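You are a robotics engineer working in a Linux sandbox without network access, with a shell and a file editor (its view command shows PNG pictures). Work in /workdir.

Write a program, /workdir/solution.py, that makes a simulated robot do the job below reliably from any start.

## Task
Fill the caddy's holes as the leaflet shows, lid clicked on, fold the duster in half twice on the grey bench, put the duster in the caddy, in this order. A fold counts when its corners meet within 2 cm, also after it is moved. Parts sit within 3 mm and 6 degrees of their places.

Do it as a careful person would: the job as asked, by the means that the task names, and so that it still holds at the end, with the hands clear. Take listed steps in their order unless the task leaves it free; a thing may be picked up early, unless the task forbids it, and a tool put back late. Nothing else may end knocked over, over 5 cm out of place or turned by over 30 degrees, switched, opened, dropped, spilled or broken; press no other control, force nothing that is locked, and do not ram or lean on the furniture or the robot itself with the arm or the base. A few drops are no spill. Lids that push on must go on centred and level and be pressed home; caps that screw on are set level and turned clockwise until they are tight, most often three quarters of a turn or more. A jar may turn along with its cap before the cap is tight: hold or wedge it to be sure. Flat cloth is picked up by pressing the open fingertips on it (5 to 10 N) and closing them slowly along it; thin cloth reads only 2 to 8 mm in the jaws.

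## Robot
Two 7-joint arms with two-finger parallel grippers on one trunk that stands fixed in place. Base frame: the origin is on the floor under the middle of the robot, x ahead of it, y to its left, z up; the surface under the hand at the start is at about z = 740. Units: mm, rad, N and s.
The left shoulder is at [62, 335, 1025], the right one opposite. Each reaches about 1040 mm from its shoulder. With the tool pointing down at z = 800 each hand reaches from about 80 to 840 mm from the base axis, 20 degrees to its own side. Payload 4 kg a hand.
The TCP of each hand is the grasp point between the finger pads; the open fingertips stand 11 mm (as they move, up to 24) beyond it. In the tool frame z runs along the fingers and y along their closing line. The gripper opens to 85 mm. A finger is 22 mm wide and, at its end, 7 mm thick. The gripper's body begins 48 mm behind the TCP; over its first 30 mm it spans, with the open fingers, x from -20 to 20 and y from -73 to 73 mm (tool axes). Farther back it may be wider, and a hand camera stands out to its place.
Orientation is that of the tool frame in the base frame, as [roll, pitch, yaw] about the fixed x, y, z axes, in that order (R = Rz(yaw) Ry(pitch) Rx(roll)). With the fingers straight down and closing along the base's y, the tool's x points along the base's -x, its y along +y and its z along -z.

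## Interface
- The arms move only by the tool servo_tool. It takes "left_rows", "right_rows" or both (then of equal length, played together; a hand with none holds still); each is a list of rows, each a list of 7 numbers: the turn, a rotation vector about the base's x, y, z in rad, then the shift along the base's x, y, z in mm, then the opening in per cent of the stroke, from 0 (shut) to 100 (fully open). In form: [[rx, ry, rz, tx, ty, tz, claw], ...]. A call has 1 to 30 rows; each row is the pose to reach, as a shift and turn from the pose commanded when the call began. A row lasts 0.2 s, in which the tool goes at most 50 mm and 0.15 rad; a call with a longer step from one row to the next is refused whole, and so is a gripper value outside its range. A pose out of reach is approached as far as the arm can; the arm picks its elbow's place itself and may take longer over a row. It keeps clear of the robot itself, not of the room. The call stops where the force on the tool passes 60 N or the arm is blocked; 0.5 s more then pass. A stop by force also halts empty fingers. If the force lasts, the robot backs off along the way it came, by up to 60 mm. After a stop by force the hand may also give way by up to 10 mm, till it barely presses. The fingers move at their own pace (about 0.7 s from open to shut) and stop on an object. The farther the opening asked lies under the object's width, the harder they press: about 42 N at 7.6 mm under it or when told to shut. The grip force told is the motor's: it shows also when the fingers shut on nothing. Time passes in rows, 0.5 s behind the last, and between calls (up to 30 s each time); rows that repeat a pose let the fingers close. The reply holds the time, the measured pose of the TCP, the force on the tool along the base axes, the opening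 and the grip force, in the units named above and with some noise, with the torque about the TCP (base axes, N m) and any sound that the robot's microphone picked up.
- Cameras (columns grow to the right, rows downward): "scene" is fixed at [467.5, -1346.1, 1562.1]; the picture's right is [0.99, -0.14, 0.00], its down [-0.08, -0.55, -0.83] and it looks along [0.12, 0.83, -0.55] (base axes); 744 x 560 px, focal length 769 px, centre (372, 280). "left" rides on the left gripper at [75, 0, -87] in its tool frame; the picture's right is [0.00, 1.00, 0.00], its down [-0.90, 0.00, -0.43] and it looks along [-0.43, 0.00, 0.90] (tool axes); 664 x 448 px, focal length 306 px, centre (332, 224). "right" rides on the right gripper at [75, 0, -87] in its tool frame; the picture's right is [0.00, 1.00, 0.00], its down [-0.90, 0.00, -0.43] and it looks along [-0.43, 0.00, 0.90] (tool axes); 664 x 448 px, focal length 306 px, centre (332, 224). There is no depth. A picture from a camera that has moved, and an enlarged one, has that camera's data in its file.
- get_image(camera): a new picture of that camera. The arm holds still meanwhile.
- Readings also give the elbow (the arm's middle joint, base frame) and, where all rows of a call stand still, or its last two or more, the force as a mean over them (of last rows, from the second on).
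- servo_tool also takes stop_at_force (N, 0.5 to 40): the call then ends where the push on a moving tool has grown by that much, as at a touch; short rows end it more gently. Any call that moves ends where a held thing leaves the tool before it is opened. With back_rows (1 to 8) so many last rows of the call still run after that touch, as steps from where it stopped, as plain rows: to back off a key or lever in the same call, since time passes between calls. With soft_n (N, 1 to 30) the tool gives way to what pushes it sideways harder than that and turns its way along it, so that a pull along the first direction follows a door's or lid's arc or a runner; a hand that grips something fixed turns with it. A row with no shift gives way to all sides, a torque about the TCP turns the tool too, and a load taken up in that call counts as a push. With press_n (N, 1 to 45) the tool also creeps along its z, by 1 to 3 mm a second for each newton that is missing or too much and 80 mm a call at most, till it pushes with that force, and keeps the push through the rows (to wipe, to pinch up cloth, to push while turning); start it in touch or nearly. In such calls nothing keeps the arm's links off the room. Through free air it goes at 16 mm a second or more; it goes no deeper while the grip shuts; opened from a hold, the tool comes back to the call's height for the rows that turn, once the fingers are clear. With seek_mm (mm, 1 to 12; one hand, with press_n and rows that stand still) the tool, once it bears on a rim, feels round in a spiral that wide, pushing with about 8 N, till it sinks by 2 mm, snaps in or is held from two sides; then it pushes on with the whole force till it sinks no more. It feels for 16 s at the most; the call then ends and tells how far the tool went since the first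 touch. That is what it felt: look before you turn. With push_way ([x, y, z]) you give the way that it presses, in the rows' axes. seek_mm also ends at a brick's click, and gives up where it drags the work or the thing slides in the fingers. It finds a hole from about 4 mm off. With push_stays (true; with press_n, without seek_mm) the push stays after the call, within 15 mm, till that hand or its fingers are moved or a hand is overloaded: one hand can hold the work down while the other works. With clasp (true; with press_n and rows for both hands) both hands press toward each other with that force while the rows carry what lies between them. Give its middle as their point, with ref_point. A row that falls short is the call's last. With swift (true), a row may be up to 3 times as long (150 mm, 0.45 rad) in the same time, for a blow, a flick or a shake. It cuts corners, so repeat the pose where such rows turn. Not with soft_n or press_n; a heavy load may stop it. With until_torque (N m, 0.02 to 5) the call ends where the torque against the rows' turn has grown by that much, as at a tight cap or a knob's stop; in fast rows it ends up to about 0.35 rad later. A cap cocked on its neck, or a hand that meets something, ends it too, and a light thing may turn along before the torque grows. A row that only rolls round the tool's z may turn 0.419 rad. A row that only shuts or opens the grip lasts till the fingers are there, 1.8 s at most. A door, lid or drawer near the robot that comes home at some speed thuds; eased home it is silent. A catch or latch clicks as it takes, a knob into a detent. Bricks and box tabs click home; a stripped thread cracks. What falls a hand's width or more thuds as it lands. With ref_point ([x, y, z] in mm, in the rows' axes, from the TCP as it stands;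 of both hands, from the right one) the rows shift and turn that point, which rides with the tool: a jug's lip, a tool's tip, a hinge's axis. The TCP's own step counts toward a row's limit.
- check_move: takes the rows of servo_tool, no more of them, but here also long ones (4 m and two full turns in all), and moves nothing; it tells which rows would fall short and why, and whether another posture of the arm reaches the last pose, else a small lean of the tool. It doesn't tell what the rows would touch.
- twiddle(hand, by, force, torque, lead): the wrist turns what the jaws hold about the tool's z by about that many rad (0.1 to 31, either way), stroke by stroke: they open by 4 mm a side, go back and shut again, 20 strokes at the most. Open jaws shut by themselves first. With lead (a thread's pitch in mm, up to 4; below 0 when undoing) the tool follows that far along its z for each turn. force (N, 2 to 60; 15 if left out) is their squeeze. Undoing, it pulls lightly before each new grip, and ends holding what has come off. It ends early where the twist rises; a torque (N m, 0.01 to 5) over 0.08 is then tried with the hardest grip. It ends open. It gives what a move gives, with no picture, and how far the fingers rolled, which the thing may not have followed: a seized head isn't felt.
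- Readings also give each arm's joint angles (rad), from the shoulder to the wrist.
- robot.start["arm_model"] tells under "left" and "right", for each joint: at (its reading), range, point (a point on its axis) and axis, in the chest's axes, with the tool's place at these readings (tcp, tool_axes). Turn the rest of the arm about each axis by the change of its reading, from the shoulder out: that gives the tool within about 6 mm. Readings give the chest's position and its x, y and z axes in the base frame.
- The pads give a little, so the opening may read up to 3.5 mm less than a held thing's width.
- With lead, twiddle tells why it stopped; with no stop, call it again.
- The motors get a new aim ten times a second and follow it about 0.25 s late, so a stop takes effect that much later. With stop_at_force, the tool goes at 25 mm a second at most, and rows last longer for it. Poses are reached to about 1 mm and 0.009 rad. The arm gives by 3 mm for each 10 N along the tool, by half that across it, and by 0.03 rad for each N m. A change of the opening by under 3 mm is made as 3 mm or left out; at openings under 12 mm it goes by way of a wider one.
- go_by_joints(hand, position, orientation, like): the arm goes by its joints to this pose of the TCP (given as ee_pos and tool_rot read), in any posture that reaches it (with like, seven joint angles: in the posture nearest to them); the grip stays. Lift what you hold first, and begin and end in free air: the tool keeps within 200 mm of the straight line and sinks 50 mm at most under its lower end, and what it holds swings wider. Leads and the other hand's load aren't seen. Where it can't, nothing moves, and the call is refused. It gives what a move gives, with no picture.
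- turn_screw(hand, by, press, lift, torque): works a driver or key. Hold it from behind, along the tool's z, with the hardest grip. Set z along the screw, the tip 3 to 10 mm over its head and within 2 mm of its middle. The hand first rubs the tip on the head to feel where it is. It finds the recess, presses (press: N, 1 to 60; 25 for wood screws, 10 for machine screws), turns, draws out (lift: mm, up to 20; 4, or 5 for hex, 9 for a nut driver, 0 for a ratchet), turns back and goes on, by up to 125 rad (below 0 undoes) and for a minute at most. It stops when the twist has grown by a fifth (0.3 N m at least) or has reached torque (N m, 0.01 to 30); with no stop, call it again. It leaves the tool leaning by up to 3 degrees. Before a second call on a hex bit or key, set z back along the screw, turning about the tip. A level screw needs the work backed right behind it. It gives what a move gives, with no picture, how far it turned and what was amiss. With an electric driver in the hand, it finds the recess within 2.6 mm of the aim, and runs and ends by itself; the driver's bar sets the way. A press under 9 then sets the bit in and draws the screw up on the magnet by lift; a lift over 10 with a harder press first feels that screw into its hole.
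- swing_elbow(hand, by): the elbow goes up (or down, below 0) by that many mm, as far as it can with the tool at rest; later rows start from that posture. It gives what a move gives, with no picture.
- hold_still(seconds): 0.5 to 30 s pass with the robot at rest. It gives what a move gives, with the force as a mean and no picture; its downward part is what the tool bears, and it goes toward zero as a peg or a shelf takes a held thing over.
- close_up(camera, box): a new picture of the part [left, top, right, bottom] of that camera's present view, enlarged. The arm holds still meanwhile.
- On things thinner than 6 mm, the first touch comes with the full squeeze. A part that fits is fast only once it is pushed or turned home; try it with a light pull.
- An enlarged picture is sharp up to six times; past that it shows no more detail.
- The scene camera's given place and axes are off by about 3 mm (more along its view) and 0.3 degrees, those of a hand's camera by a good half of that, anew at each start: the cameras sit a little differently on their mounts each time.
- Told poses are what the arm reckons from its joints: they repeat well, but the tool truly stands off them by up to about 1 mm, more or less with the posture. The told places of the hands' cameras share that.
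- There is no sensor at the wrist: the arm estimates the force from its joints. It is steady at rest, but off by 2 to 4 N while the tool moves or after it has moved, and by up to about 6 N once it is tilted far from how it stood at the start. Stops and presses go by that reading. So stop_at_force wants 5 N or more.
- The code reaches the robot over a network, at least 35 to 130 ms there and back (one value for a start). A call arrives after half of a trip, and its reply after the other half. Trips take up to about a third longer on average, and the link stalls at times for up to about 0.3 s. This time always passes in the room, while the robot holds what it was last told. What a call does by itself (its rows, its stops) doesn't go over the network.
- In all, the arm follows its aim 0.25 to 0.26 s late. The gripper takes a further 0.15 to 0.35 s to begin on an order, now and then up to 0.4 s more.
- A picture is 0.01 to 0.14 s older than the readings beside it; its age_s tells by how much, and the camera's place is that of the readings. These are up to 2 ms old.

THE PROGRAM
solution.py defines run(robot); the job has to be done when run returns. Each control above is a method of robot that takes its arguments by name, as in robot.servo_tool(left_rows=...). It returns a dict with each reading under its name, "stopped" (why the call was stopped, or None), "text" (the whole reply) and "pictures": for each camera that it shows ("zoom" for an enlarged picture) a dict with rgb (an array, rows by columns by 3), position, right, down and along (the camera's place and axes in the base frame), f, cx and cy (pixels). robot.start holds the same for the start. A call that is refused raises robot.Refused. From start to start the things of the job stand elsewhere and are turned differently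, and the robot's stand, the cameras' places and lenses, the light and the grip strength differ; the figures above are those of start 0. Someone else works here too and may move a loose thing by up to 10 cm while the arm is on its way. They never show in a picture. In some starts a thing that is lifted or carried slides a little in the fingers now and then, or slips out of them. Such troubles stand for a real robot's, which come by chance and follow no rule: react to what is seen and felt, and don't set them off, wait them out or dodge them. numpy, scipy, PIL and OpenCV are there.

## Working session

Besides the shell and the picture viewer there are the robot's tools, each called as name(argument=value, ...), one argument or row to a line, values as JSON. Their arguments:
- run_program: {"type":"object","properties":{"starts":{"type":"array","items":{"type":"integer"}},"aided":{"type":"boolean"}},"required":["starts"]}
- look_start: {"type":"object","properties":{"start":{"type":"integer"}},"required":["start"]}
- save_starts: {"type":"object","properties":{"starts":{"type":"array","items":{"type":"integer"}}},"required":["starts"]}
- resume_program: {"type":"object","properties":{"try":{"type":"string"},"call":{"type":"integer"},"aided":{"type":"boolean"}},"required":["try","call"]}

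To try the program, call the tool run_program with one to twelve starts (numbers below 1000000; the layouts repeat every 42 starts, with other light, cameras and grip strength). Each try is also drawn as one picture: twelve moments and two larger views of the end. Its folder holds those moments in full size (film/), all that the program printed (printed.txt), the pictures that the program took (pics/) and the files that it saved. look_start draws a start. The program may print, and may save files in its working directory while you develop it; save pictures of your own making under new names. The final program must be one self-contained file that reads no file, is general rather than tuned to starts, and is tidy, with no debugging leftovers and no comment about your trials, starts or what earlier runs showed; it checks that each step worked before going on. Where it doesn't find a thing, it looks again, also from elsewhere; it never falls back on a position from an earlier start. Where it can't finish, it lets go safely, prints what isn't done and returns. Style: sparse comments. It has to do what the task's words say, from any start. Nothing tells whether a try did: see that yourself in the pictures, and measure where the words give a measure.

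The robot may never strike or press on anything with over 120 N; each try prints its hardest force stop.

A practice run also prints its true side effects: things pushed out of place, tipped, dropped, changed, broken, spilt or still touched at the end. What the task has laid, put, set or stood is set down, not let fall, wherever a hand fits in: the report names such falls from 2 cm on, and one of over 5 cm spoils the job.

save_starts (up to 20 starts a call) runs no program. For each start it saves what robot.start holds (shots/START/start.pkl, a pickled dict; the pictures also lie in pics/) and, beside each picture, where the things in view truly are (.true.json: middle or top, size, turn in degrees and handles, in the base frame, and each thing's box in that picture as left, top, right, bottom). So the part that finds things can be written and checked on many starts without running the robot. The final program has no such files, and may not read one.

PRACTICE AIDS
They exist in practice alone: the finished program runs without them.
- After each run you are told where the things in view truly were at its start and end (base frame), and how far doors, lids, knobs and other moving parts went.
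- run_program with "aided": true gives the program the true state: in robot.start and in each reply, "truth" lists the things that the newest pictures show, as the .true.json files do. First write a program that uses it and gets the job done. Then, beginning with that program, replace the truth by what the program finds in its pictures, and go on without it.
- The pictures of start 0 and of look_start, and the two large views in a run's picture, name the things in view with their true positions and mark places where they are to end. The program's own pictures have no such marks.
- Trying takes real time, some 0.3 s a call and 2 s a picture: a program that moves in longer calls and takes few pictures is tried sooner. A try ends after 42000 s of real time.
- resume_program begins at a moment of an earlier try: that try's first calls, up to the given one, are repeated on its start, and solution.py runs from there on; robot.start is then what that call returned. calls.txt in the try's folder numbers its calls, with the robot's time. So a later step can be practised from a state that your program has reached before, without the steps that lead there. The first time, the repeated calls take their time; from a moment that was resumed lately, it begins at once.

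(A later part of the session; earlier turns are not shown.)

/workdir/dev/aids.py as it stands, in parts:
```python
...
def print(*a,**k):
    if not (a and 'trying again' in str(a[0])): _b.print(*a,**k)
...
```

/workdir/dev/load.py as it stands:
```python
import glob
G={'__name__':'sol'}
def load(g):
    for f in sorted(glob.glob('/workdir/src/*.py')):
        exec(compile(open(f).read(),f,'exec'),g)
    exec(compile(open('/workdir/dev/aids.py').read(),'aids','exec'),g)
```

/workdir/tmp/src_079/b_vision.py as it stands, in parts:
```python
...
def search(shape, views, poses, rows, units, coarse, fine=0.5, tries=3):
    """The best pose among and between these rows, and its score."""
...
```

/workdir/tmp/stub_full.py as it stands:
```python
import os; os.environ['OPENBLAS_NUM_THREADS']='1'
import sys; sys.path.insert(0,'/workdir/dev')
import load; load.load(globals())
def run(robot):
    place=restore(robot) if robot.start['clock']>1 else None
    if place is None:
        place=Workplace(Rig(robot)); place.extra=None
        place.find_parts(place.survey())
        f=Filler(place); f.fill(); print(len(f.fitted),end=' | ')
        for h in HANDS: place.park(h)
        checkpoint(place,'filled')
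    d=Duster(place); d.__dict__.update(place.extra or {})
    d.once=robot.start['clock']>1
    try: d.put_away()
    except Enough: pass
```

View /workdir/tmp/a.png

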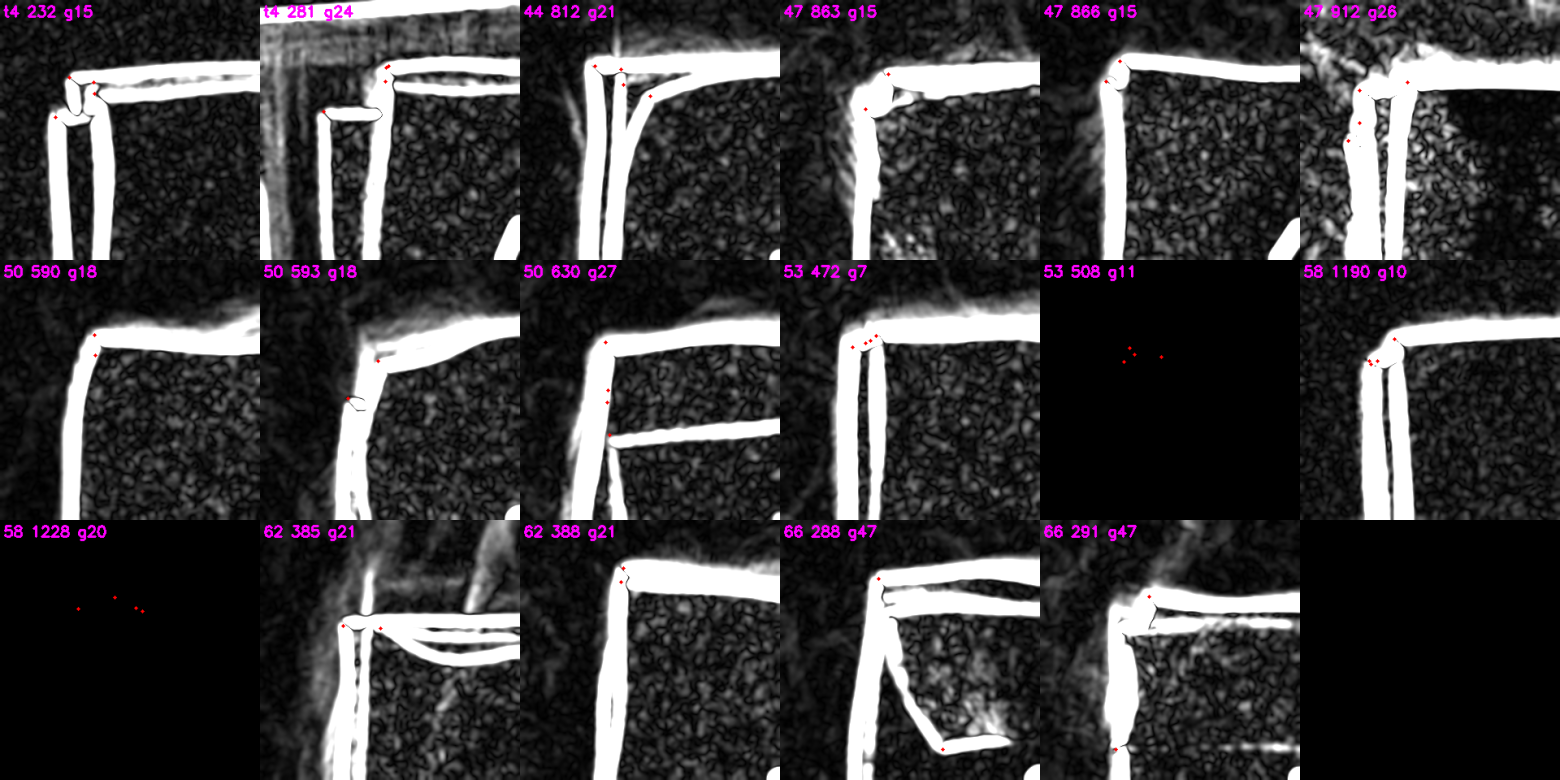

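```bash
cd /workdir && cp tmp/stub_full.py solution.py && timeout 500 python3 tmp/m1.py 1 3 9 2 4 2>&1 | tail
```

```text
1 E215 W 4.4 y60 t0.40 s0.41,-0.05 N 2.9 y0 t0.40 s0.00,0.00 [] lay the arms have no room to carry the duster FAULT right -7.75 [ 0.1 0.1 -0.8 1.9 -0. 1.5 0.6] 0 24 | FAULT left 133.61 [ 0.1 -0.6 1.2 2.6 -0.4 1.2 2.7] 6 24 w[] 1s
3 E215 W 4.0 y20 t0.40 s0.29,-0.17 N 2.8 y0 t0.40 s0.00,0.00 ['1.72 [425.4 -97. -1.3] 1'] ok w[0. 1. 1.3 0.6] 1s
9 E215 W 4.2 y40 t0.40 s0.35,-0.11 N 2.8 y0 t0.40 s0.00,0.00 ['1.72 [425.4 97. 1.3] 1'] ok w[0. 1. 1.3 0.3] 1s
2 E465 W 0.2 y0 t0.50 s0.05,-0.05 N 0.0 y0 t0.50 s0.00,0.00 ['2.99 [675.4 157. 1.3] 1'] ok w[1.1 1. 1.1 0.8] 1s
4 E365 W 0.9 y0 t0.50 s0.20,-0.20 N 0.0 y0 t0.50 s0.00,0.00 ['2.33 [575.4 157. 1.3] 1'] ok w[0.6 0.7 1.2 0.7] 2s
```

run_program(
  starts=[43,45,60,8,11,17,25,26,27,31],
  aided=true,
)

```text
start 43: the program ran to its end; ended at 1065 s after 500 calls; force stops 0; side effects: none; picture: runs/082_start43/film.png
truly, at the start (base frame, mm): wooden caddy middle [483.0, -292.0, 757.0], turned -150.0 degrees; blue polish can middle [358.0, 429.0, 761.0], turned 18.0 degrees; white lime stick middle [307.0, -53.0, 768.0], turned 26.0 degrees; red rouge bar middle [380.0, 207.0, 771.0], turned 18.0 degrees; dabbing brush middle [380.0, 87.0, 781.0], turned -98.0 degrees; can lid middle [354.0, 290.0, 745.0], turned 33.0 degrees; duster middle [529.0, 172.0, 762.0], its own corners [[542.0, 270.0, 741.0], [531.0, 190.0, 740.0], [505.0, 30.0, 741.0], [576.0, 129.0, 741.0]], 21% lying open; grey bench top [575.0, -130.0, 740.0], turned -90.0 degrees; caddy top [504.0, -328.0, 746.0], turned -150.0 degrees; leaflet middle [790.0, -214.0, 873.0], turned -90.0 degrees
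truly, at the end (base frame, mm): wooden caddy middle [483.0, -292.0, 757.0], turned -150.0 degrees; blue polish can middle [491.0, -157.0, 767.0], turned -35.0 degrees; white lime stick middle [433.0, -191.0, 774.0], turned 12.0 degrees; red rouge bar middle [390.0, -216.0, 777.0], turned 31.0 degrees; dabbing brush middle [349.0, -241.0, 787.0], turned -107.0 degrees; can lid middle [491.0, -157.0, 786.0], turned 18.0 degrees; duster middle [515.0, -337.0, 749.0], its own corners [[618.0, -356.0, 747.0], [604.0, -346.0, 750.0], [610.0, -351.0, 748.0], [616.0, -350.0, 747.0]], 27% lying open; grey bench top [575.0, -130.0, 740.0], turned -90.0 degrees; caddy top [504.0, -329.0, 746.0], turned -150.0 degrees; leaflet middle [790.0, -214.0, 873.0], turned -90.0 degrees
5 | 0:0.17 0:0.60 0:0.54 0:0.65 0:0.72 0:0.73 0:0.74 0:0.77 0:0.78 0:0.71 0:0.66 0:0.67 0:0.75 1:10 2:6 3:17

start 45: the program ran to its end; ended at 982 s after 490 calls; force stops 0; side effects: none; picture: runs/082_start45/film.png
truly, at the start (base frame, mm): wooden caddy middle [450.0, -322.0, 757.0], turned -63.0 degrees; blue polish can middle [492.0, 36.0, 761.0], turned -165.0 degrees; white lime stick middle [416.0, 9.0, 768.0], turned -13.0 degrees; red rouge bar middle [379.0, 295.0, 771.0], turned -24.0 degrees; dabbing brush middle [316.0, 66.0, 781.0], turned -57.0 degrees; can lid middle [271.0, 341.0, 745.0], turned -16.0 degrees; duster middle [559.0, 255.0, 759.0], its own corners [[562.0, 352.0, 741.0], [559.0, 275.0, 740.0], [546.0, 114.0, 741.0], [571.0, 152.0, 770.0]], 18% lying open; grey bench top [575.0, -80.0, 740.0], turned -90.0 degrees; caddy top [488.0, -303.0, 746.0], turned -63.0 degrees; leaflet middle [801.0, 1.0, 873.0], turned -90.0 degrees
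truly, at the end (base frame, mm): wooden caddy middle [451.0, -322.0, 757.0], turned -63.0 degrees; blue polish can middle [317.0, -307.0, 767.0], turned 132.0 degrees; white lime stick middle [347.0, -366.0, 774.0], turned -121.0 degrees; red rouge bar middle [370.0, -412.0, 777.0], turned -153.0 degrees; dabbing brush middle [391.0, -453.0, 787.0], turned -180.0 degrees; can lid middle [317.0, -307.0, 786.0], turned 87.0 degrees; duster middle [512.0, 41.0, 751.0], its own corners [[357.0, 20.0, 741.0], [587.0, 149.0, 741.0], [420.0, 59.0, 741.0], [545.0, -139.0, 741.0]], 43% lying open; grey bench top [575.0, -80.0, 740.0], turned -90.0 degrees; caddy top [488.0, -303.0, 746.0], turned -63.0 degrees
5 | 0:0.16 0:0.29 0:0.31 0:0.38 0:0.64 0:0.83 1:14 1:12 2:10 3:28 0:0.20 0:0.33 0:0.36 0:0.41

start 60: the program ran to its end; ended at 978 s after 509 calls; force stops 0; side effects: none; picture: runs/082_start60/film.png
truly, at the start (base frame, mm): wooden caddy middle [540.0, -494.0, 757.0], turned 109.0 degrees; blue polish can middle [394.0, -135.0, 761.0], turned -161.0 degrees; white lime stick middle [549.0, -147.0, 768.0], turned -119.0 degrees; red rouge bar middle [270.0, 267.0, 771.0], turned -6.0 degrees; dabbing brush middle [490.0, -75.0, 781.0], turned -70.0 degrees; can lid middle [410.0, 236.0, 745.0], turned 80.0 degrees; duster middle [508.0, 274.0, 761.0], its own corners [[519.0, 379.0, 741.0], [500.0, 291.0, 741.0], [454.0, 133.0, 741.0], [568.0, 261.0, 741.0]], 21% lying open; grey bench top [575.0, -80.0, 740.0], turned -90.0 degrees; caddy top [500.0, -508.0, 746.0], turned 109.0 degrees; leaflet middle [786.0, -67.0, 873.0], turned -84.0 degrees
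truly, at the end (base frame, mm): wooden caddy middle [540.0, -494.0, 757.0], turned 109.0 degrees; blue polish can middle [671.0, -527.0, 767.0], turned 145.0 degrees; white lime stick middle [650.0, -464.0, 774.0], turned 156.0 degrees; red rouge bar middle [632.0, -416.0, 777.0], turned -161.0 degrees; dabbing brush middle [617.0, -372.0, 787.0], turned -171.0 degrees; can lid middle [671.0, -527.0, 786.0], turned -5.0 degrees; duster middle [578.0, -40.0, 751.0], its own corners [[549.0, -142.0, 741.0], [546.0, -108.0, 741.0], [552.0, 140.0, 771.0], [541.0, -102.0, 743.0]], 31% lying open; grey bench top [575.0, -80.0, 740.0], turned -90.0 degrees; caddy top [500.0, -508.0, 746.0], turned 109.0 degrees; leaflet middle [786.0, -67.0, 873.0], turned -84.0 degrees
5 | 0:0.18 0:0.60 0:0.78 1:6 1:6 2:9 3:27 0:0.26 0:0.25 0:0.24 0:0.16 0:0.18 0:0.19 0:0.24 0:0.29

start 8: the program ran to its end; ended at 637 s after 331 calls; force stops 0; side effects: none; picture: runs/082_start8/film.png
truly, at the start (base frame, mm): wooden caddy middle [673.0, -374.0, 757.0], turned -180.0 degrees; blue polish can middle [559.0, 162.0, 761.0], turned -110.0 degrees; white lime stick middle [607.0, -133.0, 768.0], turned -119.0 degrees; red rouge bar middle [453.0, 275.0, 771.0], turned -61.0 degrees; dabbing brush middle [571.0, 250.0, 781.0], turned -39.0 degrees; can lid middle [460.0, 192.0, 745.0], turned 54.0 degrees; duster middle [729.0, 212.0, 756.0], its own corners [[771.0, 301.0, 741.0], [754.0, 225.0, 741.0], [745.0, 74.0, 741.0], [690.0, 184.0, 768.0]], 27% lying open; grey bench top [775.0, -80.0, 740.0], turned -90.0 degrees; caddy top [673.0, -416.0, 746.0], turned -180.0 degrees
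truly, at the end (base frame, mm): wooden caddy middle [673.0, -374.0, 757.0], turned -180.0 degrees; blue polish can middle [746.0, -261.0, 767.0], turned -109.0 degrees; white lime stick middle [680.0, -261.0, 774.0], turned -134.0 degrees; red rouge bar middle [629.0, -261.0, 777.0], turned -90.0 degrees; dabbing brush middle [583.0, -261.0, 787.0], turned -113.0 degrees; can lid middle [746.0, -261.0, 786.0], turned 10.0 degrees; duster middle [683.0, -406.0, 749.0], its own corners [[761.0, -338.0, 750.0], [747.0, -336.0, 752.0], [754.0, -341.0, 747.0], [753.0, -346.0, 749.0]], 26% lying open; grey bench top [775.0, -80.0, 740.0], turned -90.0 degrees; caddy top [673.0, -416.0, 746.0], turned -180.0 degrees; leaflet middle [941.0, -202.0, 873.0], turned -98.0 degrees
5 | 0:0.24 0:0.35 0:0.25 0:0.25 0:0.73 1:12 2:10 3:14

start 11: the program ran to its end; ended at 877 s after 448 calls; force stops 0; side effects: none; picture: runs/082_start11/film.png
truly, at the start (base frame, mm): wooden caddy middle [623.0, -336.0, 757.0], turned -152.0 degrees; blue polish can middle [489.0, 292.0, 761.0], turned -112.0 degrees; white lime stick middle [608.0, 70.0, 768.0], turned -74.0 degrees; red rouge bar middle [627.0, 180.0, 771.0], turned 127.0 degrees; dabbing brush middle [608.0, -61.0, 781.0], turned 82.0 degrees; can lid middle [528.0, 115.0, 745.0], turned 37.0 degrees; duster middle [718.0, 151.0, 758.0], its own corners [[773.0, 247.0, 741.0], [733.0, 174.0, 740.0], [662.0, 22.0, 741.0], [628.0, 80.0, 741.0]], 25% lying open; grey bench top [775.0, -130.0, 740.0], turned -90.0 degrees; caddy top [643.0, -373.0, 746.0], turned -152.0 degrees
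truly, at the end (base frame, mm): wooden caddy middle [622.0, -338.0, 757.0], turned -151.0 degrees; blue polish can middle [634.0, -203.0, 767.0], turned -114.0 degrees; white lime stick middle [575.0, -235.0, 774.0], turned -77.0 degrees; red rouge bar middle [531.0, -260.0, 777.0], turned 118.0 degrees; dabbing brush middle [489.0, -282.0, 787.0], turned 80.0 degrees; can lid middle [634.0, -203.0, 786.0], turned 36.0 degrees; duster middle [643.0, -369.0, 748.0], its own corners [[677.0, -272.0, 749.0], [664.0, -274.0, 750.0], [673.0, -277.0, 747.0], [675.0, -274.0, 748.0]], 27% lying open; grey bench top [775.0, -130.0, 740.0], turned -90.0 degrees; caddy top [642.0, -375.0, 746.0], turned -151.0 degrees; leaflet middle [933.0, -19.0, 873.0], turned -89.0 degrees
5 | 0:0.22 0:0.34 0:0.64 0:0.84 0:0.83 0:0.84 0:0.75 1:10 1:6 2:12 3:13

start 17: the program ran to its end; ended at 668 s after 341 calls; force stops 0; side effects: none; picture: runs/082_start17/film.png
truly, at the start (base frame, mm): wooden caddy middle [595.0, -285.0, 757.0], turned 177.0 degrees; blue polish can middle [519.0, 440.0, 761.0], turned -55.0 degrees; white lime stick middle [376.0, 152.0, 768.0], turned 30.0 degrees; red rouge bar middle [368.0, 205.0, 771.0], turned -139.0 degrees; dabbing brush middle [515.0, 1.0, 781.0], turned -146.0 degrees; can lid middle [448.0, 311.0, 745.0], turned -87.0 degrees; duster middle [644.0, 241.0, 759.0], its own corners [[700.0, 327.0, 741.0], [651.0, 257.0, 741.0], [561.0, 107.0, 741.0], [703.0, 194.0, 741.0]], 23% lying open; grey bench top [675.0, -30.0, 740.0], turned -90.0 degrees; caddy top [593.0, -327.0, 746.0], turned 177.0 degrees
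truly, at the end (base frame, mm): wooden caddy middle [595.0, -285.0, 757.0], turned 177.0 degrees; blue polish can middle [676.0, -176.0, 767.0], turned -150.0 degrees; white lime stick middle [610.0, -173.0, 774.0], turned -33.0 degrees; red rouge bar middle [559.0, -169.0, 777.0], turned 177.0 degrees; dabbing brush middle [511.0, -167.0, 787.0], turned -178.0 degrees; can lid middle [676.0, -176.0, 786.0], turned -150.0 degrees; duster middle [591.0, -311.0, 748.0], its own corners [[675.0, -261.0, 750.0], [685.0, -268.0, 749.0], [687.0, -270.0, 748.0], [681.0, -270.0, 747.0]], 27% lying open; grey bench top [675.0, -30.0, 740.0], turned -90.0 degrees; caddy top [593.0, -327.0, 746.0], turned 177.0 degrees; leaflet middle [868.0, -40.0, 873.0], turned -82.0 degrees
5 | 0:0.20 0:0.47 0:0.53 0:0.81 0:0.80 1:9 2:9 3:15

start 25: the program ran to its end; ended at 1454 s after 769 calls; force stops 0; side effects: none; picture: runs/082_start25/film.png
truly, at the start (base frame, mm): wooden caddy middle [655.0, -485.0, 757.0], turned 136.0 degrees; blue polish can middle [566.0, -110.0, 761.0], turned 46.0 degrees; white lime stick middle [713.0, -191.0, 768.0], turned 63.0 degrees; red rouge bar middle [514.0, 14.0, 771.0], turned 76.0 degrees; dabbing brush middle [473.0, -47.0, 781.0], turned -176.0 degrees; can lid middle [588.0, 99.0, 745.0], turned -58.0 degrees; duster middle [746.0, 137.0, 759.0], its own corners [[777.0, 211.0, 741.0], [755.0, 137.0, 741.0], [721.0, -10.0, 741.0], [651.0, 141.0, 743.0]], 26% lying open; grey bench top [775.0, -180.0, 740.0], turned -90.0 degrees; caddy top [626.0, -515.0, 746.0], turned 136.0 degrees
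truly, at the end (base frame, mm): wooden caddy middle [655.0, -486.0, 757.0], turned 136.0 degrees; blue polish can middle [786.0, -457.0, 767.0], turned 75.0 degrees; white lime stick middle [740.0, -411.0, 774.0], turned 28.0 degrees; red rouge bar middle [704.0, -375.0, 777.0], turned -44.0 degrees; dabbing brush middle [648.0, -319.0, 769.0], turned -15.0 degrees; can lid middle [786.0, -457.0, 786.0], turned -163.0 degrees; duster middle [631.0, -25.0, 749.0], its own corners [[678.0, -163.0, 741.0], [612.0, -26.0, 754.0], [631.0, 164.0, 741.0], [485.0, -36.0, 741.0]], 43% lying open; grey bench top [775.0, -180.0, 740.0], turned -90.0 degrees; caddy top [625.0, -516.0, 746.0], turned 136.0 degrees
the brush could not be put in its place
the brush could not be put in its place
4 | 0:0.23 0:0.66 0:0.77 0:0.78 0:0.17 0:0.38 0:0.33 0:0.23 0:0.42

start 26: the program ran to its end; ended at 841 s after 428 calls; force stops 0; side effects: none; picture: runs/082_start26/film.png
truly, at the start (base frame, mm): wooden caddy middle [656.0, -497.0, 757.0], turned -2.0 degrees; blue polish can middle [482.0, 422.0, 761.0], turned -179.0 degrees; white lime stick middle [414.0, 66.0, 768.0], turned 133.0 degrees; red rouge bar middle [525.0, 193.0, 771.0], turned -103.0 degrees; dabbing brush middle [629.0, -212.0, 781.0], turned -138.0 degrees; can lid middle [573.0, -86.0, 745.0], turned 132.0 degrees; duster middle [642.0, 245.0, 762.0], its own corners [[668.0, 331.0, 741.0], [650.0, 245.0, 741.0], [655.0, 102.0, 741.0], [587.0, 260.0, 768.0]], 24% lying open; grey bench top [725.0, -130.0, 740.0], turned -90.0 degrees; caddy top [658.0, -455.0, 746.0], turned -2.0 degrees; leaflet middle [858.0, -71.0, 873.0], turned -72.0 degrees
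truly, at the end (base frame, mm): wooden caddy middle [656.0, -497.0, 757.0], turned -2.0 degrees; blue polish can middle [578.0, -609.0, 767.0], turned 44.0 degrees; white lime stick middle [645.0, -610.0, 774.0], turned 85.0 degrees; red rouge bar middle [695.0, -613.0, 777.0], turned -92.0 degrees; dabbing brush middle [742.0, -613.0, 787.0], turned 174.0 degrees; can lid middle [578.0, -609.0, 786.0], turned 99.0 degrees; duster middle [603.0, -24.0, 746.0], its own corners [[678.0, 132.0, 742.0], [659.0, -93.0, 744.0], [492.0, -137.0, 741.0], [506.0, 63.0, 741.0]], 66% lying open; grey bench top [725.0, -130.0, 740.0], turned -90.0 degrees; caddy top [658.0, -456.0, 746.0], turned -2.0 degrees; leaflet middle [865.0, -73.0, 873.0], turned -73.0 degrees
5 | 0:0.22 0:0.36 0:0.43 0:0.37 0:0.54 0:0.64 0:0.71 0:0.69 0:0.55 0:0.64 0:0.66 0:0.56 0:0.59 0:0.65

start 27: the program ran to its end; ended at 788 s after 385 calls; force stops 0; side effects: none; picture: runs/082_start27/film.png
truly, at the start (base frame, mm): wooden caddy middle [567.0, -391.0, 757.0], turned 120.0 degrees; blue polish can middle [581.0, -82.0, 761.0], turned 34.0 degrees; white lime stick middle [455.0, -79.0, 768.0], turned 25.0 degrees; red rouge bar middle [360.0, 333.0, 771.0], turned -145.0 degrees; dabbing brush middle [396.0, -3.0, 781.0], turned 129.0 degrees; can lid middle [407.0, 258.0, 745.0], turned 36.0 degrees; duster middle [564.0, 295.0, 764.0], its own corners [[603.0, 374.0, 741.0], [601.0, 284.0, 741.0], [555.0, 141.0, 748.0], [543.0, 233.0, 773.0]], 25% lying open; grey bench top [675.0, -80.0, 740.0], turned -90.0 degrees; caddy top [531.0, -411.0, 746.0], turned 120.0 degrees; leaflet middle [806.0, 22.0, 873.0], turned -88.0 degrees
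truly, at the end (base frame, mm): wooden caddy middle [567.0, -391.0, 757.0], turned 120.0 degrees; blue polish can middle [702.0, -400.0, 767.0], turned -10.0 degrees; white lime stick middle [670.0, -342.0, 774.0], turned -67.0 degrees; red rouge bar middle [644.0, -299.0, 777.0], turned 119.0 degrees; dabbing brush middle [621.0, -256.0, 787.0], turned 23.0 degrees; can lid middle [702.0, -400.0, 786.0], turned -87.0 degrees; duster middle [527.0, -406.0, 748.0], its own corners [[564.0, -315.0, 750.0], [559.0, -308.0, 748.0], [555.0, -307.0, 747.0], [557.0, -307.0, 747.0]], 27% lying open; grey bench top [675.0, -80.0, 740.0], turned -90.0 degrees; caddy top [531.0, -412.0, 746.0], turned 120.0 degrees; leaflet middle [806.0, 22.0, 873.0], turned -88.0 degrees
5 | 0:0.22 0:0.52 0:0.73 0:0.72 0:0.71 0:0.63 0:0.69 1:5 2:13 3:12

start 31: the program ran to its end; ended at 731 s after 397 calls; force stops 0; side effects: none; picture: runs/082_start31/film.png
truly, at the start (base frame, mm): wooden caddy middle [543.0, -253.0, 757.0], turned 149.0 degrees; blue polish can middle [403.0, 465.0, 761.0], turned 119.0 degrees; white lime stick middle [424.0, -7.0, 768.0], turned -137.0 degrees; red rouge bar middle [343.0, 193.0, 771.0], turned 42.0 degrees; dabbing brush middle [384.0, 259.0, 781.0], turned 177.0 degrees; can lid middle [344.0, 324.0, 745.0], turned -123.0 degrees; duster middle [596.0, 313.0, 756.0], its own corners [[651.0, 397.0, 741.0], [606.0, 327.0, 741.0], [526.0, 171.0, 741.0], [570.0, 310.0, 788.0]], 26% lying open; grey bench top [625.0, -30.0, 740.0], turned -90.0 degrees; caddy top [522.0, -289.0, 746.0], turned 149.0 degrees
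truly, at the end (base frame, mm): wooden caddy middle [543.0, -253.0, 757.0], turned 149.0 degrees; blue polish can middle [665.0, -193.0, 767.0], turned 59.0 degrees; white lime stick middle [608.0, -160.0, 774.0], turned 147.0 degrees; red rouge bar middle [565.0, -133.0, 777.0], turned -31.0 degrees; dabbing brush middle [524.0, -109.0, 788.0], turned 162.0 degrees; can lid middle [665.0, -193.0, 786.0], turned 116.0 degrees; duster middle [580.0, 57.0, 757.0], its own corners [[556.0, 225.0, 741.0], [586.0, 128.0, 741.0], [540.0, -69.0, 744.0], [567.0, 26.0, 742.0]], 23% lying open; grey bench top [625.0, -30.0, 740.0], turned -90.0 degrees; caddy top [522.0, -289.0, 746.0], turned 149.0 degrees; leaflet middle [835.0, -44.0, 873.0], turned -91.0 degrees
5 | 0:0.22 0:0.33 0:0.28 0:0.32 0:0.20 0:0.34 0:0.29 0:0.22 0:0.22 0:0.27 0:0.20
```

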